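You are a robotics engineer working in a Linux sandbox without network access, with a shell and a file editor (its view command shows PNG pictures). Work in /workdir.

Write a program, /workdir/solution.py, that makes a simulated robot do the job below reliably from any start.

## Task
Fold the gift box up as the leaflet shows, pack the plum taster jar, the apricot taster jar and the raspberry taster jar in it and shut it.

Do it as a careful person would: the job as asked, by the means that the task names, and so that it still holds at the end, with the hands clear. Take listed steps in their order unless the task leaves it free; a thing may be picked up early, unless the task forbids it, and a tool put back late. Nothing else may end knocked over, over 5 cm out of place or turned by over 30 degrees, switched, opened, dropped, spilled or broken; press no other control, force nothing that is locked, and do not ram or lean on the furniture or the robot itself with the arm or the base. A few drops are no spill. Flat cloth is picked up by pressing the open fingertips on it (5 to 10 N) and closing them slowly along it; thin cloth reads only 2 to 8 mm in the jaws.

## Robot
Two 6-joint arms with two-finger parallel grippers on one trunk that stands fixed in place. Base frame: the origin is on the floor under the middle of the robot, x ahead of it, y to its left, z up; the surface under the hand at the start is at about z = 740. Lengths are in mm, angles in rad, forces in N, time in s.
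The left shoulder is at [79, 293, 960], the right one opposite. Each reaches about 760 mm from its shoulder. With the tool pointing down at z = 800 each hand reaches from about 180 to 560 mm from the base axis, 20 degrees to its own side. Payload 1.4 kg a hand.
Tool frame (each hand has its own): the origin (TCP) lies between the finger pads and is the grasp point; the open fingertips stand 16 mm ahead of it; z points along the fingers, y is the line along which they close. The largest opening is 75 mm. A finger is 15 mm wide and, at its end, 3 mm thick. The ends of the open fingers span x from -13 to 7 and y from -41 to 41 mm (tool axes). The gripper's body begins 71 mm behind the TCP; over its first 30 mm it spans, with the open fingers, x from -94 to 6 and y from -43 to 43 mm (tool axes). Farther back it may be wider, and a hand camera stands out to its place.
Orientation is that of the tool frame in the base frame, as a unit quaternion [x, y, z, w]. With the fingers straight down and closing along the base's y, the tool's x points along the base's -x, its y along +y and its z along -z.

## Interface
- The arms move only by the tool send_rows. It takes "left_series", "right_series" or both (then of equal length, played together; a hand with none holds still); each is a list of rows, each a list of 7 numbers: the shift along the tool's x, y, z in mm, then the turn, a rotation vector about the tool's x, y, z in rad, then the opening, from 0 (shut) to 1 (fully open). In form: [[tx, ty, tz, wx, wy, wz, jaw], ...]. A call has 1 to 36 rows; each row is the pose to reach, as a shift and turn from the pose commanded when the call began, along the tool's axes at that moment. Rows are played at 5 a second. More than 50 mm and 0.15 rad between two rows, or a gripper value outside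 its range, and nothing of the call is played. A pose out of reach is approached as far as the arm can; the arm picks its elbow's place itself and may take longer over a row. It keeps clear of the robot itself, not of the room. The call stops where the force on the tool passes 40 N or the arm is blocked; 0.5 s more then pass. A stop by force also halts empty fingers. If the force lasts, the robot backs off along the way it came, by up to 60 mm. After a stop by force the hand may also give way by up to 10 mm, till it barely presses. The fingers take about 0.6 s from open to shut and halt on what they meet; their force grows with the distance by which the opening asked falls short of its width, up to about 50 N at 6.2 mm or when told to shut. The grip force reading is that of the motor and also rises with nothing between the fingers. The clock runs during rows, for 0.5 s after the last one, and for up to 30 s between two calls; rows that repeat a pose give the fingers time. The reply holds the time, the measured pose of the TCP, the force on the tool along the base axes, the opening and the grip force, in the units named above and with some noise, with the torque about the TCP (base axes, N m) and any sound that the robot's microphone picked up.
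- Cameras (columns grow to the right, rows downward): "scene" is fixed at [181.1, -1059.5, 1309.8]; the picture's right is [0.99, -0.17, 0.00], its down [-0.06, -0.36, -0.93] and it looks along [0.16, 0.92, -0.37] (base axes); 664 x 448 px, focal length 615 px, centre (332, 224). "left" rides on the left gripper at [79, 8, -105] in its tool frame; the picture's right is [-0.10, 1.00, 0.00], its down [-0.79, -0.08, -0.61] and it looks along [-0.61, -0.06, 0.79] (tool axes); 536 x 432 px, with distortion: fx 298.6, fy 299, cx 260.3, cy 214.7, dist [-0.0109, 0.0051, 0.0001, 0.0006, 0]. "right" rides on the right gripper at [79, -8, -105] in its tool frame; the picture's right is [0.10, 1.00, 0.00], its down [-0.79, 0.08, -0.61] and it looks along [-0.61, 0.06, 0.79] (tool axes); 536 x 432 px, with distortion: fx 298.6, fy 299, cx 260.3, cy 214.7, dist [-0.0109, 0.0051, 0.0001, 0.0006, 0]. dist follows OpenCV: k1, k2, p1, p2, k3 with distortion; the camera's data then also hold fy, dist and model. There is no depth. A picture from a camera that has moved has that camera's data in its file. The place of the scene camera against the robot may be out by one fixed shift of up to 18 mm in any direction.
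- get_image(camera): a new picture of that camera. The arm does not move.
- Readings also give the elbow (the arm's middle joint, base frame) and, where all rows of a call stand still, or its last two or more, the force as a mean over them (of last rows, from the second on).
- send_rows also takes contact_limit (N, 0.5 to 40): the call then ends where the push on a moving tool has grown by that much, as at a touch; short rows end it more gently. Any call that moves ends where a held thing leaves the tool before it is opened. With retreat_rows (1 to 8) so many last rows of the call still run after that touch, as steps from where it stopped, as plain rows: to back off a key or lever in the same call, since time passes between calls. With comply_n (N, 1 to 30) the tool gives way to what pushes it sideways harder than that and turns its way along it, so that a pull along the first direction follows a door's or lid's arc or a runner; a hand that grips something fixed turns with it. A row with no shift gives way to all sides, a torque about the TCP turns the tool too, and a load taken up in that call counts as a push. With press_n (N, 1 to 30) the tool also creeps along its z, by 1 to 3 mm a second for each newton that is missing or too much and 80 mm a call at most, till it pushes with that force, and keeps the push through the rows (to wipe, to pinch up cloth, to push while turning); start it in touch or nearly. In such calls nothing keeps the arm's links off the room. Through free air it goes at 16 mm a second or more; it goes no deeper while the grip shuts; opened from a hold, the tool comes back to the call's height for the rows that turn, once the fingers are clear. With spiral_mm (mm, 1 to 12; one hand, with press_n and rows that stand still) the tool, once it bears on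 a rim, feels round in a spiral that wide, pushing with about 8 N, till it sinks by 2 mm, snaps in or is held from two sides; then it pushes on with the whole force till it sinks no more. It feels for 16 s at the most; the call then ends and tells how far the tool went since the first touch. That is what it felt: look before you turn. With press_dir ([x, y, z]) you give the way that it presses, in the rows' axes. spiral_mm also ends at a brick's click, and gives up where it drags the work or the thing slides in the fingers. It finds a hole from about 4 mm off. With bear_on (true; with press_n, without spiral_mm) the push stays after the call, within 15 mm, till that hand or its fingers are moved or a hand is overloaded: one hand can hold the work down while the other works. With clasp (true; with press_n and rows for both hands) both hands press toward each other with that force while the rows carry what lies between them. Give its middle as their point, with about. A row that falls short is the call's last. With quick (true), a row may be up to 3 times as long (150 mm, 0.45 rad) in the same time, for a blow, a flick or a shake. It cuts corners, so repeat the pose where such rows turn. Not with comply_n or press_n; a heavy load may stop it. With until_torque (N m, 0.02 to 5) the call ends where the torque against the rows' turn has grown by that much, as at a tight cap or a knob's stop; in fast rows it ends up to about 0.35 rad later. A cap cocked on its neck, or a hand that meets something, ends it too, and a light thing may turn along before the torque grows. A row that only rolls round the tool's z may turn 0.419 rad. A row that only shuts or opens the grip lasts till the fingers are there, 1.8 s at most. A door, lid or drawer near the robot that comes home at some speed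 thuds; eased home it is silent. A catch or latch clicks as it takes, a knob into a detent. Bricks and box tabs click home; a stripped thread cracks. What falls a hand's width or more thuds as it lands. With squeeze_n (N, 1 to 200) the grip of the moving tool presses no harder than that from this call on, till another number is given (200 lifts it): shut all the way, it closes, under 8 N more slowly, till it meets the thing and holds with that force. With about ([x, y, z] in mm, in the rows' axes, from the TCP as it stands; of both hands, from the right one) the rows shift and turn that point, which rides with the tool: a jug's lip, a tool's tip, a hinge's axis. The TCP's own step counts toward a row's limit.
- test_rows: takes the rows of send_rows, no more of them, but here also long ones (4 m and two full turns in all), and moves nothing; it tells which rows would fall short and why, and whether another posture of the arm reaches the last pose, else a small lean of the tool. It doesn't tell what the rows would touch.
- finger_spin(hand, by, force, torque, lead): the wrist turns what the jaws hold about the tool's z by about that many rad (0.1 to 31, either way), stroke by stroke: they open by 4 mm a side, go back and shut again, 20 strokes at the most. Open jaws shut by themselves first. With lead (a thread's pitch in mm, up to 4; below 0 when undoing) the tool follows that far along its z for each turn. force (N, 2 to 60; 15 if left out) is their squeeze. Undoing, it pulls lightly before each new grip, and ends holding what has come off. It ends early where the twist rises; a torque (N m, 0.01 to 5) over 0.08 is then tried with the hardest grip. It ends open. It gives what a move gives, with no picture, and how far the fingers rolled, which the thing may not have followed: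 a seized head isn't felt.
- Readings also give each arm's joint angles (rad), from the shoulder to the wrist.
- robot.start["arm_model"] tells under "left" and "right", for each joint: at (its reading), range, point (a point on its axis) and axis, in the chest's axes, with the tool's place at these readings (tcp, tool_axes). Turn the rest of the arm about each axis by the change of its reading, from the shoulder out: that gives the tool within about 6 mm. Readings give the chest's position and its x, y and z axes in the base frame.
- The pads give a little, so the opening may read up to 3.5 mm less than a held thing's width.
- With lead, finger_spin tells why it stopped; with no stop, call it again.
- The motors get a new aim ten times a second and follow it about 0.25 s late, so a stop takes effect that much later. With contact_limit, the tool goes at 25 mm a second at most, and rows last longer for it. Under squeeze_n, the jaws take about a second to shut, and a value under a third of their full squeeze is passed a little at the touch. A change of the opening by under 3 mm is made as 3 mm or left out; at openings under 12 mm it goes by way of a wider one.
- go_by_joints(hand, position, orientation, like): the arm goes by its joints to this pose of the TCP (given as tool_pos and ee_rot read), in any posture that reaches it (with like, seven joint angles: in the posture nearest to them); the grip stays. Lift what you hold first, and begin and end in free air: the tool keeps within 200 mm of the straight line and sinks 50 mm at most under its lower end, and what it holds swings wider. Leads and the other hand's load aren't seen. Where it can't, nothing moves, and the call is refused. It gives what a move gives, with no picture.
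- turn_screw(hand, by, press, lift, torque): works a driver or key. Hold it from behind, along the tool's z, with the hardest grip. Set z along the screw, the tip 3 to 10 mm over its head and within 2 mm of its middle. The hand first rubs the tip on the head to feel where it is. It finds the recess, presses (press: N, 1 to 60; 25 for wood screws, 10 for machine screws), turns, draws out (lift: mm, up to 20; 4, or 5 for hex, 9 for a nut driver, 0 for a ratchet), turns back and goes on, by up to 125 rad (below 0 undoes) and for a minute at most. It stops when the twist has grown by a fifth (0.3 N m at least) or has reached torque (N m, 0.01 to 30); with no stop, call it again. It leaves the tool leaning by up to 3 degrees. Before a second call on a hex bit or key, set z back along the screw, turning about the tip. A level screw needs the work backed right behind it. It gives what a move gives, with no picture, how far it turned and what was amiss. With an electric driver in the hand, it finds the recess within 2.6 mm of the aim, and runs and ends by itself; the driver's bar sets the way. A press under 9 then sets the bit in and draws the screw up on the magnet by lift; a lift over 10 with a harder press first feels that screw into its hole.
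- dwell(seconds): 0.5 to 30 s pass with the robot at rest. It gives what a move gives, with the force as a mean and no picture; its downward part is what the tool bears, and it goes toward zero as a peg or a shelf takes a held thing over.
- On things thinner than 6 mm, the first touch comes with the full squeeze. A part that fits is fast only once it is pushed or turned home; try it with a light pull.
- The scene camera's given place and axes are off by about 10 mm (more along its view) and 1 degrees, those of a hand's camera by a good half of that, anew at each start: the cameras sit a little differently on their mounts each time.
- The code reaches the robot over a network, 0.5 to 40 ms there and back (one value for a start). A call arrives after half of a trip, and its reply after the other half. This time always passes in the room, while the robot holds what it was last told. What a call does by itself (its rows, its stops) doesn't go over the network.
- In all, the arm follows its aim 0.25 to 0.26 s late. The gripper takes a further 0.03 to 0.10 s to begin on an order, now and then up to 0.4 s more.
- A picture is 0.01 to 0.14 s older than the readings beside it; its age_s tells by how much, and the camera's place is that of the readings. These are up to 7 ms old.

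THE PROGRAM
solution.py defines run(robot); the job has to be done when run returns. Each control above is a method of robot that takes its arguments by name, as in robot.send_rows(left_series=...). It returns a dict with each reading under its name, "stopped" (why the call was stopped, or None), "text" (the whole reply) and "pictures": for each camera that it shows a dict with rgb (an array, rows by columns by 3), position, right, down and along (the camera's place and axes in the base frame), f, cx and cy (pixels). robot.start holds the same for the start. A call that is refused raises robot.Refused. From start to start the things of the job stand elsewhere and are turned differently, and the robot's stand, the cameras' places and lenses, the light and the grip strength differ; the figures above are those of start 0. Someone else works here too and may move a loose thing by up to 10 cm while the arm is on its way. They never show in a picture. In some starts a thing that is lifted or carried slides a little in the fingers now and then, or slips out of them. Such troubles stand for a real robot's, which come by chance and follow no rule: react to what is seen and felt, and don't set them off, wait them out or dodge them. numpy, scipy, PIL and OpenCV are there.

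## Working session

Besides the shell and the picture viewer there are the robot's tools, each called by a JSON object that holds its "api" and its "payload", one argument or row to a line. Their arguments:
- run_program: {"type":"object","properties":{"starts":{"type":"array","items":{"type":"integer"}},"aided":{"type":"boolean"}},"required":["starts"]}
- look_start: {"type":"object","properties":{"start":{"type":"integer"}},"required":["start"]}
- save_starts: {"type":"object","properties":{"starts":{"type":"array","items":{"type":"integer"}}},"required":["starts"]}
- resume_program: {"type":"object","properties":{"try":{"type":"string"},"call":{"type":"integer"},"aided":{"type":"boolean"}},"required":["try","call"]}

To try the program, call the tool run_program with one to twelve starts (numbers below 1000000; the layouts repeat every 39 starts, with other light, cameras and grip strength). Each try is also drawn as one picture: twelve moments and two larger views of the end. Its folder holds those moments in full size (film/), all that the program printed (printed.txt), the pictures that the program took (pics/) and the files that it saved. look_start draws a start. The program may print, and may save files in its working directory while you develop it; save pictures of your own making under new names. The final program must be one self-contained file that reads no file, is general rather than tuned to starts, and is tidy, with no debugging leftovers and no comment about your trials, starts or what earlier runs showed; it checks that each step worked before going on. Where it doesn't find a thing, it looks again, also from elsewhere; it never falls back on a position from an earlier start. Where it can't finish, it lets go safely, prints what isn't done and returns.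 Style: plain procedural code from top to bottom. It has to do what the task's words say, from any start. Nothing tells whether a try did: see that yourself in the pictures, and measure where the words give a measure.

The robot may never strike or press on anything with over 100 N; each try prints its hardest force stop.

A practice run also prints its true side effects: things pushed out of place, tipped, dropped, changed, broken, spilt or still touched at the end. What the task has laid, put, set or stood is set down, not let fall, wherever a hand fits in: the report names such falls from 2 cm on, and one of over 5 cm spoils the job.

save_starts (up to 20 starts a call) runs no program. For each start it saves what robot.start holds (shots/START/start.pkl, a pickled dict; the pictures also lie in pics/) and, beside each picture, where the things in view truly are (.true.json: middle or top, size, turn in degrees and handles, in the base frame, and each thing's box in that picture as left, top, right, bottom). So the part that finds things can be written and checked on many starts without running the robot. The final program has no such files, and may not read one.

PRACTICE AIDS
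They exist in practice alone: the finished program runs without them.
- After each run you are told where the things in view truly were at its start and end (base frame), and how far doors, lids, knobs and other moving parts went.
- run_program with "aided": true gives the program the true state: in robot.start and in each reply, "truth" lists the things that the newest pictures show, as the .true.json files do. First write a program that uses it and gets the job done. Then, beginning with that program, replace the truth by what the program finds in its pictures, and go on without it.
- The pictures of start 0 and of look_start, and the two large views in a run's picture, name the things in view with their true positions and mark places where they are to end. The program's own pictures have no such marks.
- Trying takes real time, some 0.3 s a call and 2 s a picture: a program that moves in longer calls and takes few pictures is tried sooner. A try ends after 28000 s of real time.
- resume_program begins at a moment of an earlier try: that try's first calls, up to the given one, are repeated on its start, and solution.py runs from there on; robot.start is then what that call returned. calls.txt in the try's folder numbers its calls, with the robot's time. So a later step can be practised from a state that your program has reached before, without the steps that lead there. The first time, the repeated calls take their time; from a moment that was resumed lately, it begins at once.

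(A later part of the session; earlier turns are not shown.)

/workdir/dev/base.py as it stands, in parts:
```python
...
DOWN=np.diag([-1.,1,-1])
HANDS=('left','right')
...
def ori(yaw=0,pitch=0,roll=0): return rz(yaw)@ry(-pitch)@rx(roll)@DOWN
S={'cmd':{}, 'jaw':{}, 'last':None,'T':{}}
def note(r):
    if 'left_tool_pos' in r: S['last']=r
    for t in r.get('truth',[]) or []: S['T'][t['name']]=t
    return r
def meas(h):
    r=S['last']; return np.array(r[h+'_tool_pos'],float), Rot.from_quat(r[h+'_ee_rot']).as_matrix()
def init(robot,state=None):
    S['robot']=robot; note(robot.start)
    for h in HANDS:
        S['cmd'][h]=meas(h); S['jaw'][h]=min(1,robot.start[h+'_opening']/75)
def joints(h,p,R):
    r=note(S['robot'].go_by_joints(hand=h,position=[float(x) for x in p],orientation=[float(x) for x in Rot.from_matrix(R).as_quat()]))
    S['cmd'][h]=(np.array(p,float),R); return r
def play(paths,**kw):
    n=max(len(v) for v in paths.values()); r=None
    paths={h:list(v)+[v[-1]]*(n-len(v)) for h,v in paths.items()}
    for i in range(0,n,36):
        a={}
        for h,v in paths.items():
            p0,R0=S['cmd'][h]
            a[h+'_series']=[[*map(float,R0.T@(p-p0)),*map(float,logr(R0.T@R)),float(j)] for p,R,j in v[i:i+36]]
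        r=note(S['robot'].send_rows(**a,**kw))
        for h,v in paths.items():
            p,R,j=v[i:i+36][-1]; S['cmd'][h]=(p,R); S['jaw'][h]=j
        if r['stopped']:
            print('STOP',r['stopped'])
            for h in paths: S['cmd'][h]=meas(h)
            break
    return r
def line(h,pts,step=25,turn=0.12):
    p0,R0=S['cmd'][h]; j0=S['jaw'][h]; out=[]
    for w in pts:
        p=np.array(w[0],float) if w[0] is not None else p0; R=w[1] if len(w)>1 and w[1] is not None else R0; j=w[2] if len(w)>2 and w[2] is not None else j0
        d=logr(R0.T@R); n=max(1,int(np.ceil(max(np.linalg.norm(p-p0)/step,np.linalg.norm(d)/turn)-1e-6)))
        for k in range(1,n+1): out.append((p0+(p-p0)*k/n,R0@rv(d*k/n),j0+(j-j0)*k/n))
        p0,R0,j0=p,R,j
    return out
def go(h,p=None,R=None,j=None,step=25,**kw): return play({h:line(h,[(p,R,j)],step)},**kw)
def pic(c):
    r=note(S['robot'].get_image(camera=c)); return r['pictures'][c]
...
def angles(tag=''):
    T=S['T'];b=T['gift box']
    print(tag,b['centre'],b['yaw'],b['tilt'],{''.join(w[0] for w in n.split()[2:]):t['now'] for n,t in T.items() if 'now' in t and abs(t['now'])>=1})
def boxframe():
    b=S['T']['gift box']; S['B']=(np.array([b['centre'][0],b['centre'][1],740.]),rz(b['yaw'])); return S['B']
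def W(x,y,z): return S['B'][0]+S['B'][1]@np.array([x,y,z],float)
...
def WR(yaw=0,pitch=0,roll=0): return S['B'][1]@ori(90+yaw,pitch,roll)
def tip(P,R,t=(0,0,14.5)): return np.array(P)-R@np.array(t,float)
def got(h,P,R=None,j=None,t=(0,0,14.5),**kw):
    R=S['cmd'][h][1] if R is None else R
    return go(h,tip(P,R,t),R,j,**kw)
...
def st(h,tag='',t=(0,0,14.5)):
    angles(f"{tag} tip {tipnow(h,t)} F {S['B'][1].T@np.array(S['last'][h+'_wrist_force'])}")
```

```bash
cd /workdir; cat > dev/e3.py <<'E'
def run(robot):
    init(robot); boxframe()
    R=WR(90,0,0)
    joints('right',W(70,-135,120),R); joints('left',W(-80,30,120),WR(0,0,0))
    play({'left':line('left',[(W(-80,30,40),None,0)]),'right':line('right',[(W(70,-135,40),None,0)])})
    pic('right')
    got('left',W(-80,30,-30)); st('left')
    got('right',W(70,-135,-6)); st('right')
    got('right',W(70,-95,-4),step=10); st('right')
    def arc(a0,a1,r=47,off=4):
        return line('right',[(tip(W(70,-54-off-r*np.cos(np.radians(a)),1+r*np.sin(np.radians(a))),R),) for a in np.arange(a0,a1+1,10)])
    play({'right':arc(0,30,38)}); st('right',30);pic('right');st('right')
    for a in [60,90,120,150]:
        play({'right':arc(a-30,a,38)}); st('right',a)
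        got('right',W(70,-80,38) if a>60 else W(70,-90,25),step=10); st('right','mid')
        got('right',W(70,-125,15)); st('right','released')
        note(robot.dwell(seconds=5)); st('right','5s')
    play({'right':arc(30,120,38)}); st('right',120)
    note(robot.dwell(seconds=10)); st('right','held')
    got('right',W(70,-80,38),step=10); got('right',W(70,-125,15)); st('right','released')
    for i in range(2): note(robot.dwell(seconds=10)); st('right','10s')
E
./mk e3
```

```text
(no output)
```

{"api": "run_program", "payload": {
  "starts": [10],
  "aided": true
}}

```text
start 10: the program ran to its end; ended at 84 s after 31 calls; force stops 0; side effects: gift box is still touched; picture: runs/008_start10/film.png
truly, at the start (base frame, mm): gift box middle [369.0, -13.0, 741.0], turned -93.0 degrees; plum taster jar middle [291.0, 211.0, 758.0], turned 40.0 degrees; gift box inside top [373.0, -13.0, 743.0], turned -93.0 degrees; apricot taster jar middle [475.0, 266.0, 758.0], turned 54.0 degrees; raspberry taster jar middle [398.0, -356.0, 758.0], turned 122.0 degrees; gift box right wall top middle [360.0, -169.0, 741.0], turned to 0.0 degrees (shut 90.0, open 0.0); gift box right inner wall middle [358.0, -199.0, 741.0], turned to 0.0 degrees (shut 90.0, open 0.0); gift box left inner wall middle [381.0, 174.0, 741.0], turned to 0.0 degrees (shut 90.0, open 0.0); gift box right outer wall middle [362.0, -138.0, 741.0], turned to -0.0 degrees (shut 90.0, open 0.0); gift box left wall top middle [379.0, 144.0, 741.0], turned to 0.0 degrees (shut 90.0, open 0.0); gift box left outer wall middle [377.0, 113.0, 741.0], turned to -0.0 degrees (shut 90.0, open 0.0); gift box right front ear middle [282.0, -126.0, 741.0], turned to -0.0 degrees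 (shut 90.0, open 0.0); gift box left front ear middle [297.0, 111.0, 741.0], turned to -0.0 degrees (shut 90.0, open 0.0); gift box right back ear middle [442.0, -136.0, 741.0], turned to 0.0 degrees (shut 90.0, open 0.0); gift box left back ear middle [457.0, 101.0, 741.0], turned to 0.0 degrees (shut 90.0, open 0.0); gift box right lid wing middle [525.0, -129.0, 741.0], turned to 0.0 degrees (shut 90.0, open 0.0)
truly, at the end (base frame, mm): gift box middle [373.0, -14.0, 741.0], turned -92.0 degrees; plum taster jar middle [291.0, 211.0, 758.0], turned 40.0 degrees; gift box inside top [377.0, -14.0, 743.0], turned -92.0 degrees; apricot taster jar middle [475.0, 266.0, 758.0], turned 54.0 degrees; raspberry taster jar middle [398.0, -356.0, 758.0], turned 122.0 degrees; gift box right front ear middle [289.0, -130.0, 742.0], turned to -0.0 degrees (shut 90.0, open 0.0); gift box left outer wall middle [376.0, 112.0, 742.0], turned to 0.0 degrees (shut 90.0, open 0.0); gift box left back ear middle [456.0, 102.0, 742.0], turned to 0.1 degrees (shut 90.0, open 0.0); gift box left wall top middle [377.0, 142.0, 742.0], turned to -0.0 degrees (shut 90.0, open 0.0); gift box back wall middle [454.0, -17.0, 741.0], turned to 0.0 degrees (shut 90.0, open 0.0); gift box front wall middle [291.0, -12.0, 742.0], turned to 0.3 degrees (shut 90.0, open 0.0); gift box left inner wall middle [378.0, 173.0, 742.0], turned to -0.0 degrees (shut 90.0, open 0.0); gift box left front ear middle [296.0, 106.0, 742.0], turned to 0.0 degrees (shut 90.0, open 0.0); gift box right outer wall middle [369.0, -140.0, 742.0], turned to -0.0 degrees (shut 90.0, open 0.0); gift box left lid wing middle [538.0, 88.0, 741.0], turned to 0.0 degrees (shut 90.0, open 0.0); gift box right wall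 top middle [368.0, -171.0, 742.0], turned to -0.0 degrees (shut 90.0, open 0.0)
truly, parts that move: gift box right wall top turns from 90 (shut) to 0 (open) degrees: 0 at the start, 0 to 0 on the way, -0 at the end; gift box right inner wall turns from 90 (shut) to 0 (open) degrees: 0 at the start, 0 to 0 on the way, -0 at the end; gift box left inner wall turns from 90 (shut) to 0 (open) degrees: 0 at the start, 0 to 0 on the way, -0 at the end; gift box right outer wall turns from 90 (shut) to 0 (open) degrees: -0 at the start, -0 to -0 on the way, -0 at the end; gift box left wall top turns from 90 (shut) to 0 (open) degrees: 0 at the start, 0 to 0 on the way, -0 at the end; gift box left outer wall turns from 90 (shut) to 0 (open) degrees: -0 at the start, -0 to -0 on the way, 0 at the end; gift box right front ear turns from 90 (shut) to 0 (open) degrees: -0 at the start, -0 to -0 on the way, -0 at the end; gift box left front ear turns from 90 (shut) to 0 (open) degrees: -0 at the start, -0 to -0 on the way, 0 at the end
 tip [-78.4  34.2   3.1] F [-2.9 -5.  14.1] [369.0, -13.0, 741.0] -93.0 0 {}
 tip [  66.6 -134.1    2.8] F [ 0.2 -1.3  9.3] [369.0, -13.0, 741.0] -93.0 0 {}
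 tip [  72.3 -119.5    1.9] F [ 2.  -6.2  5.1] [369.0, -13.0, 741.0] -93.0 0 {}
30 tip [ 73.9 -96.3  16.6] F [-0.   0.3 -1.1] [372.0, -14.0, 741.0] -92.0 0 {}
 tip [ 73.9 -96.3  16.6] F [-0.   0.3 -1.1] [372.0, -14.0, 741.0] -92.0 0 {}
60 tip [ 71.8 -82.4  28.4] F [ 2.5 -0.8 -0.7] [372.0, -14.0, 741.0] -92.0 0 {}
mid tip [ 71.3 -92.   22.5] F [-1.5  1.9 -1.1] [372.0, -14.0, 741.0] -92.0 0 {}
released tip [  70.8 -126.4   12.8] F [-2.2  1.6 -1.1] [372.0, -14.0, 741.0] -92.0 0 {}
5s tip [  70.8 -126.6   12.4] F [-1.6  1.1 -1.7] [372.0, -14.0, 741.0] -92.0 0 {}
90 tip [ 68.  -59.8  40.1] F [ 2.  -2.4 -0.4] [372.0, -14.0, 741.0] -92.0 0 {}
mid tip [ 71.9 -80.6  35.1] F [-2.8  2.4 -0.8] [372.0, -14.0, 741.0] -92.0 0 {}
released tip [  70.4 -125.8   11.8] F [-2.7  2.9 -2. ] [372.0, -14.0, 741.0] -92.0 0 {}
5s tip [  70.8 -126.2   11.6] F [-1.7  3.3 -1.5] [372.0, -14.0, 741.0] -92.0 0 {}
120 tip [ 68.8 -41.   35.4] F [ 1.5 -2.8  0.3] [372.0, -14.0, 741.0] -92.0 0 {}
mid tip [ 71.8 -80.5  35.5] F [-2.4  2.4 -1.4] [372.0, -14.0, 741.0] -92.0 0 {}
released tip [  71.8 -127.    12.8] F [-2.8  2.2 -1.8] [372.0, -14.0, 741.0] -92.0 0 {}
5s tip [  71.7 -127.5   12.9] F [-0.9  1.4 -1.1] [372.0, -14.0, 741.0] -92.0 0 {}
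150 tip [ 69.3 -27.6  22.8] F [ 2.1 -3.   1.5] [372.0, -14.0, 741.0] -92.0 0 {}
mid tip [ 71.6 -80.3  35.1] F [-1.7  2.3 -1.1] [372.0, -14.0, 741.0] -92.0 0 {}
released tip [  71.2 -125.5   12.5] F [-1.3  1.4  0.5] [372.0, -14.0, 741.0] -92.0 0 {}
5s tip [  71.5 -125.7   12.6] F [-1.9  1.1  0.2] [372.0, -14.0, 741.0] -92.0 0 {}
120 tip [ 67.6 -40.5  35.3] F [ 3.5 -4.4  0.8] [372.0, -14.0, 741.0] -92.0 0 {}
held tip [ 67.5 -39.9  35.5] F [ 1.  -2.1 -0.3] [373.0, -14.0, 741.0] -92.0 0 {}
released tip [  71.6 -126.3   11.5] F [-1.7  1.8  0. ] [373.0, -14.0, 741.0] -92.0 0 {}
10s tip [  71.8 -126.7   11.6] F [-1.7  2.1 -0.5] [373.0, -14.0, 741.0] -92.0 0 {}
10s tip [  71.8 -126.7   11.6] F [-1.5  1.5 -0.9] [373.0, -14.0, 741.0] -92.0 0 {}
```

```bash
cd /workdir; python3 - <<'E'
s=open('dev/base.py').read()
s=s.replace("    for t in r.get('truth',[]) or []: S['T'][t['name']]=t\n","    for t in r.get('truth',[]) or []: S['T'][t['name']]=t\n    S['live']=[t['name'] for t in r.get('truth',[]) or []]\n")
s=s.replace("""{''.join(w[0] for w in n.split()[2:]):t['now'] for n,t in T.items() if 'now' in t and abs(t['now'])>=1})""","""' '.join(short(n)+('=' if n in S['live'] else '?')+str(t['now']) for n,t in T.items() if 'now' in t and (abs(t['now'])>=1 or short(n) in S.get('watch',()))))
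def short(n): return ''.join(w[0] for w in n.split()[2:])""")
open('dev/base.py','w').write(s)
E
cat > dev/e4.py <<'E'
def run(robot):
    init(robot); boxframe(); S['watch']=['fw']
    joints('right',W(-30,-170,150),WR(-90,0,0)); pic('right'); print(len(S['live'])); pic('scene'); print(len(S['live']))
    joints('left',W(-40,35,120),WR(-90,0,-15))
    go('left',W(-40,35,40),None,0)
    got('left',W(-40,35,-35)); st('left')
    for roll,j in [(0,.5),(15,.5),(30,.5),(45,.5),(30,0),(55,.5)]:
      for push in [15,28]:
        boxframe()
        R=WR(-90,0,roll); t=(0,-j*37.5,15)
        if roll==0: R=WR(-90,0,6)
        got('right',W(-30,-135,30),R,j,t=t)
        play({'right':line('right',[(tip(W(-30,-125,-4),R,t),),(tip(W(-30,-109+push,-3),R,t),)],8)}); st('right',(roll,j,push),t)
        play({'right':line('right',[(tip(W(-30,-109+push,9),R,t),)],2)}); st('right','  up',t)
        play({'right':line('right',[(tip(W(-30,-135,9),R,t),)])})
E
./mk e4
```

```text
(no output)
```

{"api": "run_program", "payload": {
  "starts": [30],
  "aided": true
}}

```text
start 30: the program ran to its end; ended at 96 s after 54 calls; force stops 8, the hardest at 40 N; side effects: none; picture: runs/009_start30/film.png
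truly, at the start (base frame, mm): gift box middle [419.0, -2.0, 741.0], turned -24.0 degrees; plum taster jar middle [354.0, 234.0, 758.0], turned -123.0 degrees; gift box inside top [421.0, 2.0, 743.0], turned -24.0 degrees; apricot taster jar middle [522.0, 267.0, 758.0], turned 30.0 degrees; raspberry taster jar middle [396.0, -315.0, 758.0], turned -154.0 degrees; gift box front wall middle [386.0, -76.0, 741.0], turned to 0.0 degrees (shut 90.0, open 0.0); gift box left front ear middle [278.0, -27.0, 741.0], turned to -0.0 degrees (shut 90.0, open 0.0); gift box left outer wall middle [304.0, 49.0, 741.0], turned to -0.0 degrees (shut 90.0, open 0.0); gift box left back ear middle [344.0, 120.0, 741.0], turned to 0.0 degrees (shut 90.0, open 0.0); gift box left wall top middle [276.0, 62.0, 741.0], turned to 0.0 degrees (shut 90.0, open 0.0); gift box right front ear middle [495.0, -124.0, 741.0], turned to -0.0 degrees (shut 90.0, open 0.0); gift box left inner wall middle [249.0, 74.0, 741.0], turned to 0.0 degrees (shut 90.0, open 0.0); gift box left lid wing middle [388.0, 190.0, 741.0], turned to 0.0 degrees (shut 90.0, open 0.0); gift box right outer wall middle [534.0, -54.0, 741.0], turned to -0.0 degrees (shut 90.0, open 0.0); gift box back wall middle [453.0, 72.0, 741.0], turned to -0.0 degrees (shut 90.0, open 0.0); gift box right wall top middle [562.0, -66.0, 741.0], turned to 0.0 degrees (shut 90.0, open 0.0)
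truly, at the end (base frame, mm): gift box middle [410.0, -11.0, 742.0], turned -25.0 degrees; plum taster jar middle [354.0, 234.0, 758.0], turned -123.0 degrees; gift box inside top [412.0, -7.0, 743.0], turned -25.0 degrees; apricot taster jar middle [522.0, 267.0, 758.0], turned 30.0 degrees; gift box back wall middle [445.0, 63.0, 742.0], turned to 0.0 degrees (shut 90.0, open 0.0); gift box front wall middle [375.0, -84.0, 742.0], turned to -0.0 degrees (shut 90.0, open 0.0); gift box left back ear middle [337.0, 112.0, 742.0], turned to 0.0 degrees (shut 90.0, open 0.0); gift box left outer wall middle [296.0, 43.0, 742.0], turned to -0.0 degrees (shut 90.0, open 0.0); gift box left front ear middle [268.0, -32.0, 742.0], turned to 0.0 degrees (shut 90.0, open 0.0); gift box lid middle [479.0, 135.0, 742.0], turned to -0.0 degrees (shut 90.0, open 0.0); gift box left wall top middle [268.0, 56.0, 742.0], turned to 0.0 degrees (shut 90.0, open 0.0); gift box left lid wing middle [383.0, 182.0, 742.0], turned to 0.0 degrees (shut 90.0, open 0.0); gift box left inner wall middle [241.0, 69.0, 742.0], turned to 0.0 degrees (shut 90.0, open 0.0); gift box right back ear middle [551.0, 11.0, 742.0], turned to 0.0 degrees (shut 90.0, open 0.0); gift box right front ear middle [482.0, -134.0, 742.0], turned to 0.0 degrees (shut 90.0, open 0.0); gift box right outer wall middle [524.0, -65.0, 742.0], turned to 0.0 degrees (shut 90.0, open 0.0)
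truly, parts that move: gift box front wall turns from 90 (shut) to 0 (open) degrees: 0 at the start, 0 to 0.5 on the way, -0 at the end; gift box left front ear turns from 90 (shut) to 0 (open) degrees: -0 at the start, -0 to -0 on the way, 0 at the end; gift box left outer wall turns from 90 (shut) to 0 (open) degrees: -0 at the start, -0 to -0 on the way, -0 at the end; gift box left back ear turns from 90 (shut) to 0 (open) degrees: 0 at the start, 0 to 0 on the way, 0 at the end; gift box left wall top turns from 90 (shut) to 0 (open) degrees: 0 at the start, 0 to 0 on the way, 0 at the end; gift box right front ear turns from 90 (shut) to 0 (open) degrees: -0 at the start, -0 to -0 on the way, 0 at the end; gift box left inner wall turns from 90 (shut) to 0 (open) degrees: 0 at the start, 0 to 0 on the way, 0 at the end; gift box left lid wing turns from 90 (shut) to 0 (open) degrees: 0 at the start, 0 to 0 on the way, 0 at the end
-30.3 -94.4  10.9] F [-0.8 -1.8  1.4] [419.0, -2.0, 742.0] -24.0 0 fw=0.0
STOP stopped in row 9 (right hand): the force on the tool passed its limit at 40 N (the readings are from after the stop); the commanded pose is now the measured one
(30, 0.5, 28) tip [ -29.9 -126.8    3.2] F [0.1 0.9 0.3] [419.0, -2.0, 742.0] -24.0 0 fw=0.0
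  up tip [-31.3 -81.1  11.6] F [-0.5 -2.   2.4] [419.0, -2.0, 742.0] -24.0 0 fw=0.0
STOP stopped in row 8 (right hand): the force on the tool passed its limit at 40 N (the readings are from after the stop); the commanded pose is now the measured one
(45, 0.5, 15) tip [ -29.2 -124.8    3.9] F [ 0.8 -0.2  0.5] [419.0, -3.0, 742.0] -24.0 0 fw=-0.0
  up tip [-30.4 -94.2  10.7] F [ 0.5 -0.6 -0.7] [419.0, -3.0, 742.0] -24.0 0 fw=-0.0
STOP stopped in row 8 (right hand): the force on the tool passed its limit at 40 N (the readings are from after the stop); the commanded pose is now the measured one
(45, 0.5, 28) tip [ -29.5 -124.6    3.8] F [ 1.   0.3 -0.7] [418.0, -5.0, 742.0] -24.0 0 fw=-0.0
  up tip [-30.3 -80.7  11.7] F [-1.  -1.5  1.2] [418.0, -5.0, 742.0] -24.0 0 fw=-0.0
STOP stopped in row 9 (right hand): the force on the tool passed its limit at 40 N (the readings are from after the stop); the commanded pose is now the measured one
(30, 0, 15) tip [ -26.8 -107.1    5.7] F [ 0.8 -0.2 -0.1] [415.0, -10.0, 742.0] -24.0 0 fw=-0.0
  up tip [-30.8 -97.4   7.6] F [-1.  -1.3  1. ] [415.0, -8.0, 742.0] -24.0 0 fw=-0.0
STOP stopped in row 9 (right hand): the force on the tool passed its limit at 40 N (the readings are from after the stop); the commanded pose is now the measured one
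(30, 0, 28) tip [ -31.  -129.6    3.1] F [ 0.8 -1.3  0.2] [414.0, -9.0, 742.0] -24.0 0 fw=-0.0
  up tip [-29.8 -80.2  10.4] F [-1.3 -1.5  1.2] [414.0, -9.0, 742.0] -24.0 0 fw=-0.0
STOP stopped in row 9 (right hand): the force on the tool passed its limit at 40 N (the readings are from after the stop); the commanded pose is now the measured one
(55, 0.5, 15) tip [ -25.7 -112.3    4.4] F [0.2 1.  1.7] [412.0, -13.0, 742.0] -24.0 0 fw=-0.0
  up tip [-34.6 -97.5   5.2] F [-0.1 -0.6 -0.6] [414.0, -4.0, 742.0] -26.0 0 fw=-0.0
STOP stopped in row 7 (right hand): the force on the tool passed its limit at 40 N (the readings are from after the stop); the commanded pose is now the measured one
(55, 0.5, 28) tip [ -31.2 -126.9    4.6] F [ 1.2 -1.2 -0.2] [414.0, -4.0, 742.0] -26.0 0 fw=-0.0
  up tip [-30.1 -80.6  10.6] F [-0.4 -1.7  1.6] [415.0, -4.0, 742.0] -26.0 0 fw=-0.0
```

```bash
cd /workdir; head -16 runs/009_start30/printed.txt | cut -c1-200
```

```text
16
16
 tip [-37.3  32.4   4.1] F [-6.7  1.5 15.2] [419.0, -2.0, 741.0] -24.0 0 fw=-0.0
(0, 0.5, 15) tip [ -28.3 -104.3    1.6] F [-0.5 -4.9  3. ] [419.0, -2.0, 741.0] -24.0 0 fw=0.0
  up tip [ -30.2 -104.4    4.6] F [ 1.2 -1.  -1.7] [419.0, -2.0, 741.0] -24.0 0 fw=0.5
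(0, 0.5, 28) tip [ -28.5 -103.9    2.9] F [ 0.4 -7.1  3.7] [419.0, -2.0, 741.0] -24.0 0 fw=0.0
  up tip [ -32.6 -103.7    4.3] F [-0.6 -4.6  0.6] [419.0, -2.0, 741.0] -24.0 0 fw=0.0
(15, 0.5, 15) tip [ -29.9 -114.4    1.7] F [-0.5 -5.   6.6] [419.0, -2.0, 741.0] -24.0 0 fw=-0.0
  up tip [ -29.9 -104.6    4.4] F [-0.1 -1.3 -0.8] [419.0, -2.0, 741.0] -24.0 0 fw=0.0
(15, 0.5, 28) tip [ -30.3 -106.3    1.7] F [-0.9 -6.8  6.7] [419.0, -2.0, 741.0] -24.0 0 fw=0.0
  up tip [ -30.1 -103.5    2.4] F [ 0.7 -3.4 -1.5] [419.0, -2.0, 741.0] -24.0 0 fw=0.0
STOP stopped in row 9 (right hand): the force on the tool passed its limit at 40 N (the readings are from after the stop); the commanded pose is now the measured one
(30, 0.5, 15) tip [ -28.7 -122.4    3.2] F [0.1 0.1 0.4] [419.0, -2.0, 742.0] -24.0 0 fw=0.0
  up tip [-30.3 -94.4  10.9] F [-0.8 -1.8  1.4] [419.0, -2.0, 742.0] -24.0 0 fw=0.0
STOP stopped in row 9 (right hand): the force on the tool passed its limit at 40 N (the readings are from after the stop); the commanded pose is now the measured one
(30, 0.5, 28) tip [ -29.9 -126.8    3.2] F [0.1 0.9 0.3] [419.0, -2.0, 742.0] -24.0 0 fw=0.0
```

View /workdir/runs/009_start30/film.png

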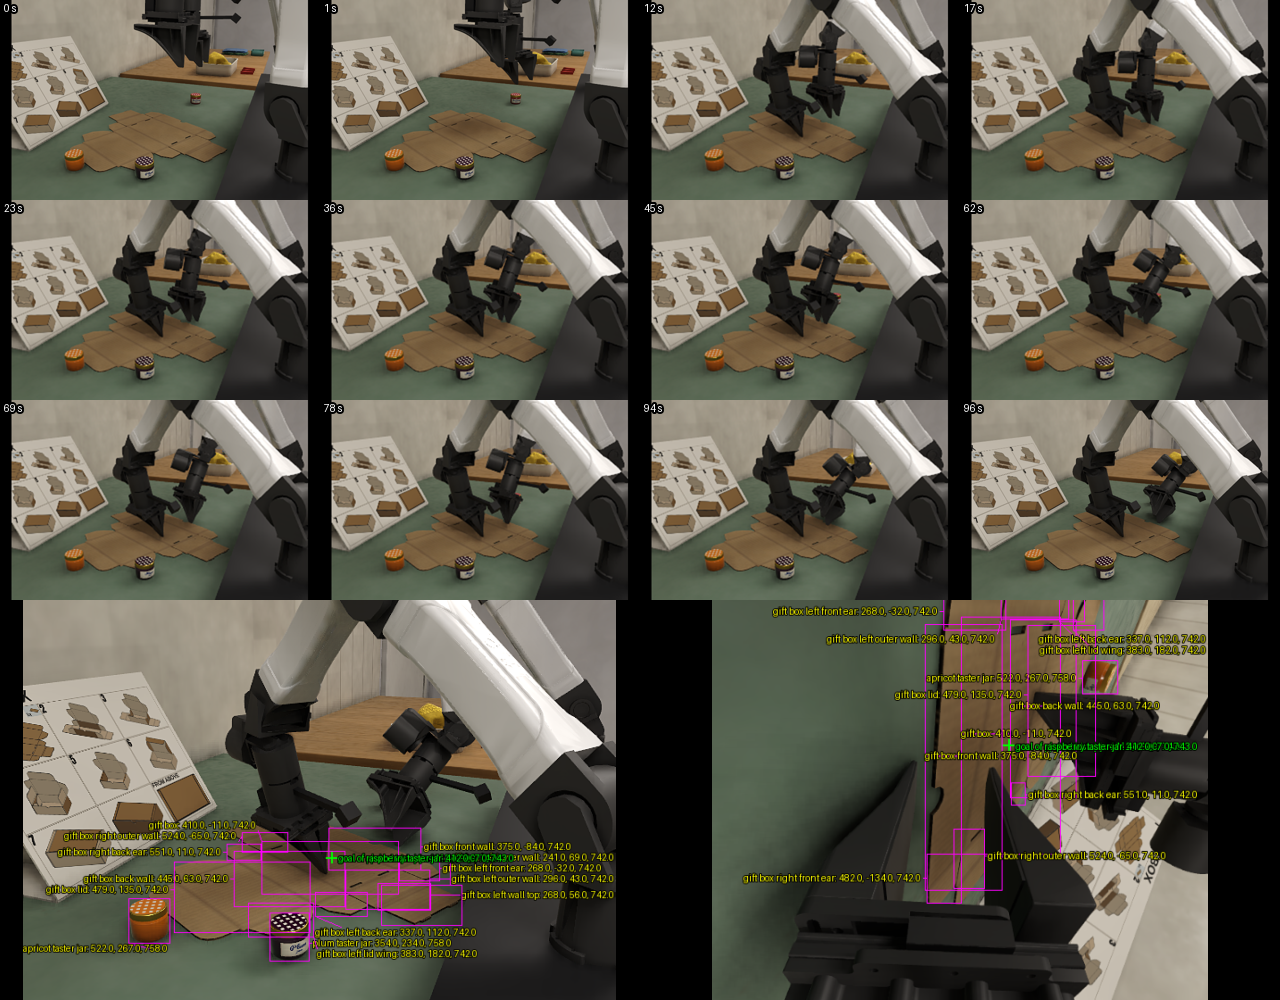

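```bash
cd /workdir; python3 - <<'E'
s=open('dev/base.py').read()
s=s.replace("        if r['stopped']:\n            print('STOP',r['stopped'])","        S.setdefault('log',[]).append(({h:S['cmd'][h] for h in HANDS},{k:v for k,v in r.items() if k!='pictures'}))\n        if r['stopped']:\n            print('STOP',r['stopped'][:90])")
open('dev/base.py','w').write(s)
E
cat > dev/e5.py <<'E'
def run(robot):
    init(robot); boxframe()
    joints('right',W(230,0,120),WR(0,0,0)); joints('left',W(-70,0,120),WR(0,0,0))
    play({'left':line('left',[(W(-70,0,40),None,0)]),'right':line('right',[(W(230,0,40),None,0)])})
    got('left',W(-70,0,-25)); st('left')
    got('right',W(225,0,-3)); 
    got('right',W(195,0,-3)); st('right')
    def path(pts,step=8): play({'right':line('right',[(tip(W(x,0,z),WR()),) for x,z in pts],step)})
    path([(195,6),(193,15),(185,28),(170,40),(150,42)]); st('right')
    for pts in [[(135,42)],[(115,42)],[(95,42)],[(75,40)],[(75,40),(55,30)],[(75,40),(45,20)]]:
        path(pts,12); st('right',pts[-1])
        path([(75,40),(200,30)] if pts[-1][0]<75 else [(200,30)],20); st('right','   rel')
        note(robot.dwell(seconds=5)); angles('   5s')
    pic('scene')
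    pickle.dump(S['log'],open('log.pkl','wb'))
E
./mk e5
```

```text
(no output)
```

{"api": "run_program", "payload": {
  "starts": [0],
  "aided": true
}}

```text
start 0: the program ran to its end; ended at 68 s after 26 calls; force stops 1, the hardest at 40 N; side effects: gift box is still touched; picture: runs/010_start0/film.png
truly, at the start (base frame, mm): gift box middle [316.0, -24.0, 741.0], turned -96.0 degrees; plum taster jar middle [383.0, 301.0, 758.0], turned 151.0 degrees; gift box inside top [320.0, -24.0, 743.0], turned -96.0 degrees; apricot taster jar middle [292.0, 261.0, 758.0], turned 42.0 degrees; raspberry taster jar middle [445.0, -259.0, 758.0], turned -2.0 degrees; gift box left inner wall middle [336.0, 163.0, 741.0], turned to 0.0 degrees (shut 90.0, open 0.0); gift box left wall top middle [333.0, 132.0, 741.0], turned to 0.0 degrees (shut 90.0, open 0.0); gift box right outer wall middle [303.0, -149.0, 741.0], turned to -0.0 degrees (shut 90.0, open 0.0); gift box left outer wall middle [330.0, 102.0, 741.0], turned to -0.0 degrees (shut 90.0, open 0.0); gift box back wall middle [397.0, -32.0, 741.0], turned to -0.0 degrees (shut 90.0, open 0.0); gift box right back ear middle [383.0, -150.0, 741.0], turned to 0.0 degrees (shut 90.0, open 0.0); gift box right wall top middle [299.0, -179.0, 741.0], turned to 0.0 degrees (shut 90.0, open 0.0); gift box left back ear middle [409.0, 86.0, 741.0], turned to 0.0 degrees (shut 90.0, open 0.0); gift box front wall middle [235.0, -15.0, 741.0], turned to 0.0 degrees (shut 90.0, open 0.0); gift box right front ear middle [224.0, -133.0, 741.0], turned to -0.0 degrees (shut 90.0, open 0.0); gift box right inner wall middle [296.0, -210.0, 741.0], turned to 0.0 degrees (shut 90.0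, open 0.0)
truly, at the end (base frame, mm): gift box middle [319.0, -13.0, 741.0], turned -97.0 degrees; plum taster jar middle [383.0, 301.0, 758.0], turned 151.0 degrees; gift box inside top [323.0, -14.0, 743.0], turned -97.0 degrees; apricot taster jar middle [292.0, 261.0, 758.0], turned 42.0 degrees; raspberry taster jar middle [445.0, -259.0, 758.0], turned -2.0 degrees; gift box left outer wall middle [334.0, 112.0, 742.0], turned to 0.0 degrees (shut 90.0, open 0.0); gift box right inner wall middle [296.0, -199.0, 742.0], turned to -0.0 degrees (shut 90.0, open 0.0); gift box left wall top middle [338.0, 143.0, 742.0], turned to -0.0 degrees (shut 90.0, open 0.0); gift box left front ear middle [254.0, 114.0, 742.0], turned to 0.0 degrees (shut 90.0, open 0.0); gift box left back ear middle [413.0, 95.0, 742.0], turned to 0.0 degrees (shut 90.0, open 0.0); gift box front wall middle [238.0, -3.0, 742.0], turned to 0.0 degrees (shut 90.0, open 0.0); gift box back wall middle [400.0, -23.0, 742.0], turned to 0.0 degrees (shut 90.0, open 0.0); gift box right wall top middle [300.0, -169.0, 742.0], turned to -0.0 degrees (shut 90.0, open 0.0); gift box left inner wall middle [341.0, 173.0, 742.0], turned to -0.0 degrees (shut 90.0, open 0.0); gift box right outer wall middle [303.0, -138.0, 742.0], turned to 0.2 degrees (shut 90.0, open 0.0); gift box right back ear middle [384.0, -140.0, 742.0], turned to 0.0 degrees (shut 90.0, open 0.0)
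truly, parts that move: gift box left inner wall turns from 90 (shut) to 0 (open) degrees: 0 at the start, 0 to 0 on the way, -0 at the end; gift box left wall top turns from 90 (shut) to 0 (open) degrees: 0 at the start, 0 to 0 on the way, -0 at the end; gift box right outer wall turns from 90 (shut) to 0 (open) degrees: -0 at the start, -0 to 0.2 on the way, 0.2 at the end; gift box left outer wall turns from 90 (shut) to 0 (open) degrees: -0 at the start, -0 to -0 on the way, 0 at the end; gift box back wall turns from 90 (shut) to 0 (open) degrees: -0 at the start, -0 to -0 on the way, 0 at the end; gift box right back ear turns from 90 (shut) to 0 (open) degrees: 0 at the start, 0 to 0 on the way, 0 at the end; gift box right wall top turns from 90 (shut) to 0 (open) degrees: 0 at the start, 0 to 0 on the way, -0 at the end; gift box left back ear turns from 90 (shut) to 0 (open) degrees: 0 at the start, 0 to 0 on the way, 0 at the end
STOP stopped in row 3 (left hand): the force on the tool passed its limit at 40 N (the readings
 tip [-66.9  -0.4   7.8] F [-0.2 -0.8  1.3] [316.0, -24.0, 742.0] -96.0 0 
 tip [203.   -0.4   0.7] F [ 2.4 -1.4  3.2] [318.0, -16.0, 741.0] -97.0 0 
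 tip [152.7   2.5  44.7] F [ 2.5 -2.7  0.2] [319.0, -13.0, 741.0] -97.0 0 
(135, 42) tip [138.8   1.8  44.5] F [ 2.  -1.6  1.2] [319.0, -13.0, 741.0] -97.0 0 
   rel tip [202.    0.6  32.1] F [-1.6  1.7 -1.5] [319.0, -13.0, 741.0] -97.0 0 
   5s [319.0, -13.0, 741.0] -97.0 0 
(115, 42) tip [117.9   1.1  45. ] F [ 0.8 -2.2  1.2] [319.0, -13.0, 741.0] -97.0 0 
   rel tip [199.8   1.2  30.9] F [-1.4  2.9 -1.4] [319.0, -13.0, 741.0] -97.0 0 
   5s [319.0, -13.0, 741.0] -97.0 0 
(95, 42) tip [97.3  0.9 45. ] F [ 2.5 -1.6  0. ] [319.0, -13.0, 741.0] -97.0 0 
   rel tip [201.8   0.6  30.5] F [-0.8  1.6  0. ] [319.0, -13.0, 741.0] -97.0 0 
   5s [319.0, -13.0, 741.0] -97.0 0 
(75, 40) tip [85.   1.9 42.7] F [ 3.  -3.  -0.3] [319.0, -13.0, 741.0] -97.0 0 
   rel tip [207.5   0.5  30.5] F [-1.4  2.8 -1.2] [319.0, -13.0, 741.0] -97.0 0 
   5s [319.0, -13.0, 741.0] -97.0 0 
(55, 30) tip [85.6  3.6 42.2] F [ 2.3 -2.3 -0.1] [319.0, -13.0, 741.0] -97.0 0 
   rel tip [230.    1.2  40.5] F [-1.3  3.  -1. ] [319.0, -13.0, 741.0] -97.0 0 
   5s [319.0, -13.0, 741.0] -97.0 0 
(45, 20) tip [87.5  1.2 39.7] F [ 2.4 -2.3  0.2] [319.0, -13.0, 741.0] -97.0 0 
   rel tip [239.7   1.1  48. ] F [-2.2  2.3 -0.3] [319.0, -13.0, 741.0] -97.0 0 
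   5s [319.0, -13.0, 741.0] -97.0 0
```

```bash
cd /workdir; cat > dev/arm.py <<'E'
SIDE={'left':1,'right':-1}
QMIN=np.array([-2.5,-1.53,0.035,-1.535,-1.535,-2.059]); QMAX=np.array([2.5,2.05,3.054,1.535,1.535,2.059])
def _rx(a): c,s=np.cos(a),np.sin(a); return np.array([[1,0,0],[0,c,-s],[0,s,c]])
def _ry(a): c,s=np.cos(a),np.sin(a); return np.array([[c,0,s],[0,1,0],[-s,0,c]])
def _rz(a): c,s=np.cos(a),np.sin(a); return np.array([[c,-s,0],[s,c,0],[0,0,1]])
def chain(h,q):
    R1=_rz(q[0]); p1=np.array([60.,300*SIDE[h],960]); p2=p1+R1@[20,0,0]
    R2=R1@_ry(q[1]); p3=p2+R2@[0,0,264]
    R3=R2@_ry(q[2]-np.pi/2); p4=p3+R3@[245,0,60]
    R4=R3@_ry(q[3]-np.pi/2); p5=p4+R4@[0,0,-74]
    R5=R4@_rx(q[4]); R6=R5@_rz(q[5])
    p=p5+R6@[-44,0,-166.3]
    return p,R6@DOWN,np.array([p1,p2,p3,p4,p5,p5]),np.array([R1[:,2],R1[:,1],R1[:,1],R1[:,1],R4[:,0],R5[:,2]])
def fk(h,q): return chain(h,q)[:2]
def jac(h,q,P=None):
    p,R,pts,ax=chain(h,q); P=p if P is None else P
    return np.vstack([np.cross(ax,P-pts).T,ax.T])
def ik(h,p,R):
    w=p+R@[-44,0,-166.3]-[60,300*SIDE[h],960]
    q1=np.arctan2(w[1],w[0]); M=_rz(-q1)@R@DOWN
    b=-np.arcsin(np.clip(M[1,2],-1,1)); a=np.arctan2(M[0,2],M[2,2]); c=np.arctan2(M[1,0],M[1,1])
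    u=np.hypot(w[0],w[1])-20+74*np.sin(a); v=w[2]+74*np.cos(a); L=np.hypot(245,60); d=np.hypot(u,v)
    k=(d*d-264**2-L*L)/(2*264*L)
    if abs(k)>1: return None
    e=np.arccos(k); q2=np.arctan2(u,v)-np.arctan2(L*np.sin(e),264+L*k); q3=e+np.arctan2(60,245)
    return np.array([q1,q2,q3,a+np.pi-q2-q3,b,c])
def margin(h,p,R):
    q=ik(h,p,R)
    if q is None: return -1
    return min((q-QMIN).min(),(QMAX-q).min(),q[2]-0.55)
def qread(h,r):
    a=r[h+'_joint angles'];s=SIDE[h]
    return np.array([-s*a[0],a[1],a[3],a[4],s*(a[5]-np.pi/2),s*a[6]])
E
cat > dev/a1.py <<'E'
exec(open('/workdir/dev/base.py').read());exec(open('/workdir/dev/arm.py').read())
np.set_printoptions(precision=3)
import sys
L=pickle.load(open(sys.argv[1],'rb'))
D=[]
for cmd,r in L[2:16]:
    h='right';S['last']=r;p,R=meas(h);q=qread(h,r);qi=ik(h,p,R);qc=ik(h,*cmd[h])
    J=jac(h,q);J[:3]/=1000;tau=-J.T@np.r_[r[h+'_wrist_force'],r[h+'_moment']]
    print(np.abs(q-qi).max().round(4),qc-qi,tau); D.append((qc-qi,tau))
D=np.array(D);print((D[:,0]*D[:,1]).sum(0)/(D[:,0]**2).sum(0))
print(L[-4][1]['text'][-700:])
E
python3 dev/a1.py runs/010_start0/log.pkl
```

```text
0.0018 [ 0.003  0.018  0.005 -0.008  0.007 -0.005] [ 0.011  0.372  0.45   0.14   0.01  -0.027]
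0.0023 [ 0.007  0.021 -0.011 -0.011  0.029 -0.009] [ 0.346  0.251 -0.623 -0.681  0.271 -0.158]
0.0014 [ 0.001  0.013 -0.002 -0.002  0.018 -0.003] [ 0.111 -0.503 -1.39  -0.843  0.256 -0.17 ]
0.0022 [ 0.002  0.016 -0.008  0.     0.018 -0.005] [ 0.121 -0.07  -0.777 -0.616  0.131 -0.157]
0.0025 [-0.005  0.004  0.007 -0.015  0.02   0.004] [-0.137  0.031  0.712  0.582 -0.056  0.121]
0.0014 [ 0.     0.016 -0.007 -0.003  0.016 -0.003] [-0.268 -0.029 -0.714 -0.581 -0.091 -0.087]
0.0005 [-0.01  -0.005  0.012 -0.013  0.017  0.011] [-0.018  0.187  1.104  0.775  0.041  0.073]
0.0023 [-0.001  0.013 -0.004 -0.005  0.015 -0.001] [ 0.177 -0.388 -1.053 -0.614  0.189 -0.158]
0.0009 [-0.004 -0.002  0.006 -0.01   0.017  0.005] [0.037 0.316 0.76  0.434 0.007 0.084]
0.001 [ 0.018  0.027 -0.029  0.008  0.015 -0.02 ] [ 0.059 -0.752 -1.698 -0.986  0.137 -0.113]
0.0008 [ 0.015  0.004 -0.003 -0.006  0.017 -0.013] [-0.016  0.228  1.1    0.75  -0.008  0.102]
0.0012 [ 0.065  0.087 -0.083  0.003  0.013 -0.068] [-0.006 -0.532 -1.258 -0.747  0.068 -0.128]
0.0027 [ 0.091  0.05  -0.017 -0.04   0.017 -0.09 ] [-0.036  0.275  1.166  0.78  -0.027  0.109]
0.0015 [ 0.086  0.127 -0.117 -0.011  0.012 -0.088] [ 0.024 -0.503 -1.289 -0.815  0.104 -0.158]
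[  0.117  -4.142  14.947 -18.563   4.757   0.896]
.707, 0.679, 1.567, 0.599]
left_elbow: [212.0, 170.8, 1154.1]
right_tool_pos: [310.4, -109.4, 796.7]
right_ee_rot: [0.051, 0.999, -0.003, 0.007]
right_wrist_force: [-2.5, -2.0, -0.1]
right_moment: [0.0, -0.02, 0.03]
right_opening: 0.0
right_finger_force: 36.6
right_joint angles: [0.571, 0.499, 0.0, 1.969, 0.665, 1.585, 0.672]
right_elbow: [183.0, -221.0, 1191.9]
right hand out of reach, approached as far as the arm can: row 12 (row 12: the arm would meet the other arm; short by 13.0 mm and 0.0 rad)
right joints allow a turn about the tool's z of: [1.396, 0.0]
chest position: [0.0, 0.1, 960.2]
chest axes: [[1.0, 0.0, 0.0], [0.0, 1.0, 0.0], [0.0, 0.0, 1.0]]
stops so far: 1, the hardest at 40 N
```

```bash
cd /workdir; cat > dev/e6.py <<'E'
def run(robot):
    init(robot); np.set_printoptions(precision=0)
    q0={h:ik(h,np.array([330,270*SIDE[h],900.]),ori()) for h in HANDS}
    def err(): return np.concatenate([1000*(ik(h,*S['cmd'][h])-ik(h,*meas(h))) for h in HANDS])
    def qgo(d,n=3,hold=0):
        play({h:[(*fk(h,ik(h,*S['cmd'][h])+np.array(d)*min(k,n)/n),1) for k in range(1,n+1+hold)] for h in HANDS})
    for sg in [1,-1]:
        for h in HANDS:
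            joints(h,*fk(h,q0[h]+sg*np.array([.2,.1,-.15,.2,.3,.3]))); joints(h,*fk(h,q0[h]))
        print('joints',err())
        note(robot.dwell(seconds=1)); print('dwell',err())
        qgo([0]*6); print('zero',err())
        for k in [1,-1,1,-1]:
            qgo(k*np.array([.06,.06,-.06,.06,.06,.06])); print(k,err())
    for k in [1,-1]:
        qgo(k*np.array([.06,.06,-.06,.06,.06,.06]),12); print('slow',k,err())
        note(robot.dwell(seconds=3)); print('dwell',err())
    for d in [[0,0,0,0,0,1.2],[0,0,0,0,.7,0],[0,0,0,.7,0,0],[0,.3,-.4,0,0,0],[0,0,0,0,-1.4,0],[0,0,0,0,0,-2.4]]:
        qgo(d,20); print('at',d)
        for k in [1,-1]:
            qgo(k*np.array([.06,.06,-.06,.06,.06,.06])); print(k,err())
    pickle.dump(S['log'],open('log.pkl','wb'))
E
./mk arm e6
```

```text
(no output)
```

{"api": "run_program", "payload": {
  "starts": [10]
}}

```text
start 10: the program ran to its end; ended at 72 s after 42 calls; force stops 0; side effects: none; picture: runs/011_start10/film.png
truly, at the start (base frame, mm): gift box middle [369.0, -13.0, 741.0], turned -93.0 degrees; plum taster jar middle [291.0, 211.0, 758.0], turned 40.0 degrees; gift box inside top [373.0, -13.0, 743.0], turned -93.0 degrees; apricot taster jar middle [475.0, 266.0, 758.0], turned 54.0 degrees; raspberry taster jar middle [398.0, -356.0, 758.0], turned 122.0 degrees; gift box right wall top middle [360.0, -169.0, 741.0], turned to 0.0 degrees (shut 90.0, open 0.0); gift box right inner wall middle [358.0, -199.0, 741.0], turned to 0.0 degrees (shut 90.0, open 0.0); gift box left inner wall middle [381.0, 174.0, 741.0], turned to 0.0 degrees (shut 90.0, open 0.0); gift box right outer wall middle [362.0, -138.0, 741.0], turned to -0.0 degrees (shut 90.0, open 0.0); gift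 box left wall top middle [379.0, 144.0, 741.0], turned to 0.0 degrees (shut 90.0, open 0.0); gift box left outer wall middle [377.0, 113.0, 741.0], turned to -0.0 degrees (shut 90.0, open 0.0); gift box right front ear middle [282.0, -126.0, 741.0], turned to -0.0 degrees (shut 90.0, open 0.0); gift box left front ear middle [297.0, 111.0, 741.0], turned to -0.0 degrees (shut 90.0, open 0.0); gift box right back ear middle [442.0, -136.0, 741.0], turned to 0.0 degrees (shut 90.0, open 0.0); gift box left back ear middle [457.0, 101.0, 741.0], turned to 0.0 degrees (shut 90.0, open 0.0); gift box right lid wing middle [525.0, -129.0, 741.0], turned to 0.0 degrees (shut 90.0, open 0.0)
truly, at the end (base frame, mm): gift box middle [369.0, -13.0, 741.0], turned -93.0 degrees; plum taster jar middle [291.0, 211.0, 758.0], turned 40.0 degrees; gift box inside top [373.0, -13.0, 743.0], turned -93.0 degrees; apricot taster jar middle [475.0, 266.0, 758.0], turned 54.0 degrees; raspberry taster jar middle [398.0, -356.0, 758.0], turned 122.0 degrees; gift box left inner wall middle [381.0, 174.0, 741.0], turned to 0.0 degrees (shut 90.0, open 0.0); gift box left front ear middle [297.0, 111.0, 741.0], turned to -0.0 degrees (shut 90.0, open 0.0); gift box left wall top middle [379.0, 144.0, 741.0], turned to 0.0 degrees (shut 90.0, open 0.0); gift box left outer wall middle [377.0, 113.0, 741.0], turned to -0.0 degrees (shut 90.0, open 0.0); gift box right inner wall middle [358.0, -199.0, 741.0], turned to 0.0 degrees (shut 90.0, open 0.0); gift box right wall top middle [360.0, -169.0, 741.0], turned to 0.0 degrees (shut 90.0, open 0.0); gift box left back ear middle [457.0, 101.0, 741.0], turned to 0.0 degrees (shut 90.0, open 0.0); gift box right outer wall middle [362.0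, -138.0, 741.0], turned to -0.0 degrees (shut 90.0, open 0.0); gift box right front ear middle [282.0, -126.0, 741.0], turned to -0.0 degrees (shut 90.0, open 0.0); gift box front wall middle [288.0, -8.0, 741.0], turned to 0.0 degrees (shut 90.0, open 0.0); gift box right back ear middle [442.0, -136.0, 741.0], turned to 0.0 degrees (shut 90.0, open 0.0)
truly, parts that move: gift box right wall top turns from 90 (shut) to 0 (open) degrees: 0 at the start, 0 to 0 on the way, 0 at the end; gift box right inner wall turns from 90 (shut) to 0 (open) degrees: 0 at the start, 0 to 0 on the way, 0 at the end; gift box left inner wall turns from 90 (shut) to 0 (open) degrees: 0 at the start, 0 to 0 on the way, 0 at the end; gift box right outer wall turns from 90 (shut) to 0 (open) degrees: -0 at the start, -0 to -0 on the way, -0 at the end; gift box left wall top turns from 90 (shut) to 0 (open) degrees: 0 at the start, 0 to 0 on the way, 0 at the end; gift box left outer wall turns from 90 (shut) to 0 (open) degrees: -0 at the start, -0 to -0 on the way, -0 at the end; gift box right front ear turns from 90 (shut) to 0 (open) degrees: -0 at the start, -0 to -0 on the way, -0 at the end; gift box left front ear turns from 90 (shut) to 0 (open) degrees: -0 at the start, -0 to -0 on the way, -0 at the end
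joints [ -1. -14.  11.  -5.  -3.  -5.  -1. -13.   7.  -4.  -3.  -7.]
dwell [ -1. -14.  11.  -5.  -3.  -5.  -0. -12.   6.  -4.  -3.  -6.]
zero [ -1. -14.  10.  -5.  -3.  -5.  -0. -12.   6.  -4.  -3.  -6.]
1 [  5.  10. -12.   7.   3.   7.   5.   9.  -8.   4.   4.   7.]
-1 [-3. -7. -1.  2. -5. -9. -3. -8.  3. -5. -3. -3.]
1 [  5.   5.  -7.   4.   3.  -1.   1.  13. -10.   4.   7.   4.]
-1 [ -2. -10.   3.   0.  -7.  -6.  -2.  -7.   7.  -5.  -5.  -6.]
joints [-0. 10. -9.  1.  6.  6.  3.  8. -4. -0.  2.  5.]
dwell [ 0.  9. -8.  1.  6.  6.  1.  9. -5.  2.  3.  7.]
zero [  0.  11. -10.   3.   6.   6.   1.   8.  -4.   2.   3.   7.]
1 [  2.  11.  -9.   3.   7.   8.   3.  13. -12.   6.   5.  10.]
-1 [-6. -7.  2. -2. -3. -2. -5. -8.  1. -1. -5. -7.]
1 [  6.   5.  -6.   1.   3.   7.   1.  14. -13.  10.   5.  11.]
-1 [ -6. -12.  10.  -4.  -3.  -2.  -3.  -9.  10. -10.  -7.  -5.]
slow 1 [ 3.  9. -9.  1.  5.  3.  4.  5. -2.  2.  6.  4.]
dwell [  2.  10. -10.   3.   7.   4.   4.   5.  -2.   2.   6.   5.]
slow -1 [ -3.  -9.   4.  -2.  -7.  -5.  -5. -12.   8.  -8.  -3.  -3.]
dwell [ -2. -10.   4.  -2.  -7.  -6.  -4. -12.   6.  -8.  -3.  -2.]
at [0, 0, 0, 0, 0, 1.2]
1 [ -1.  11. -13.   7.   9.  14.   6.   9.  -8.   4.   1.   7.]
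-1 [ -2.  -7.   1.  -2.  -9.  -3.  -4. -10.   8. -10.  -5.  -1.]
at [0, 0, 0, 0, 0.7, 0]
1 [  4.   8.  -3.  -2.  12.   2.   2.  11. -10.  11.   8.  12.]
-1 [ -5. -12.   6.  -2. -10.  -8.  -7. -17.  12.  -6.  -7.  -1.]
at [0, 0, 0, 0.7, 0, 0]
1 [ 53.  59. -66. 252.  54.  66.  51.  55. -63. 296.  57.  64.]
-1 [ 41.  52. -66. 241.  40.  51.  41.  47. -64. 240.  39.  46.]
at [0, 0.3, -0.4, 0, 0, 0]
1 [  88.  127. -102.  253.   92.   90.   89.  125. -100.  315.   92.   88.]
-1 [ 79. 106. -88. 232.  72.  61.  80. 102. -89. 248.  75.  63.]
at [0, 0, 0, 0, -1.4, 0]
1 [ 140.  168. -149.  248. -222.  119.  140.  159. -135.  303. -290.  112.]
-1 [ 137.  157. -175.  246. -230.  127.  126.  157. -179.  253. -305.  119.]
at [0, 0, 0, 0, 0, -2.4]
1 [ 149.  177. -161.  251. -204.  122.  143.  173. -154.  303. -284.  107.]
-1 [ 140.  161. -176.  247. -232.  117.  133.  157. -178.  258. -309.  108.]
```

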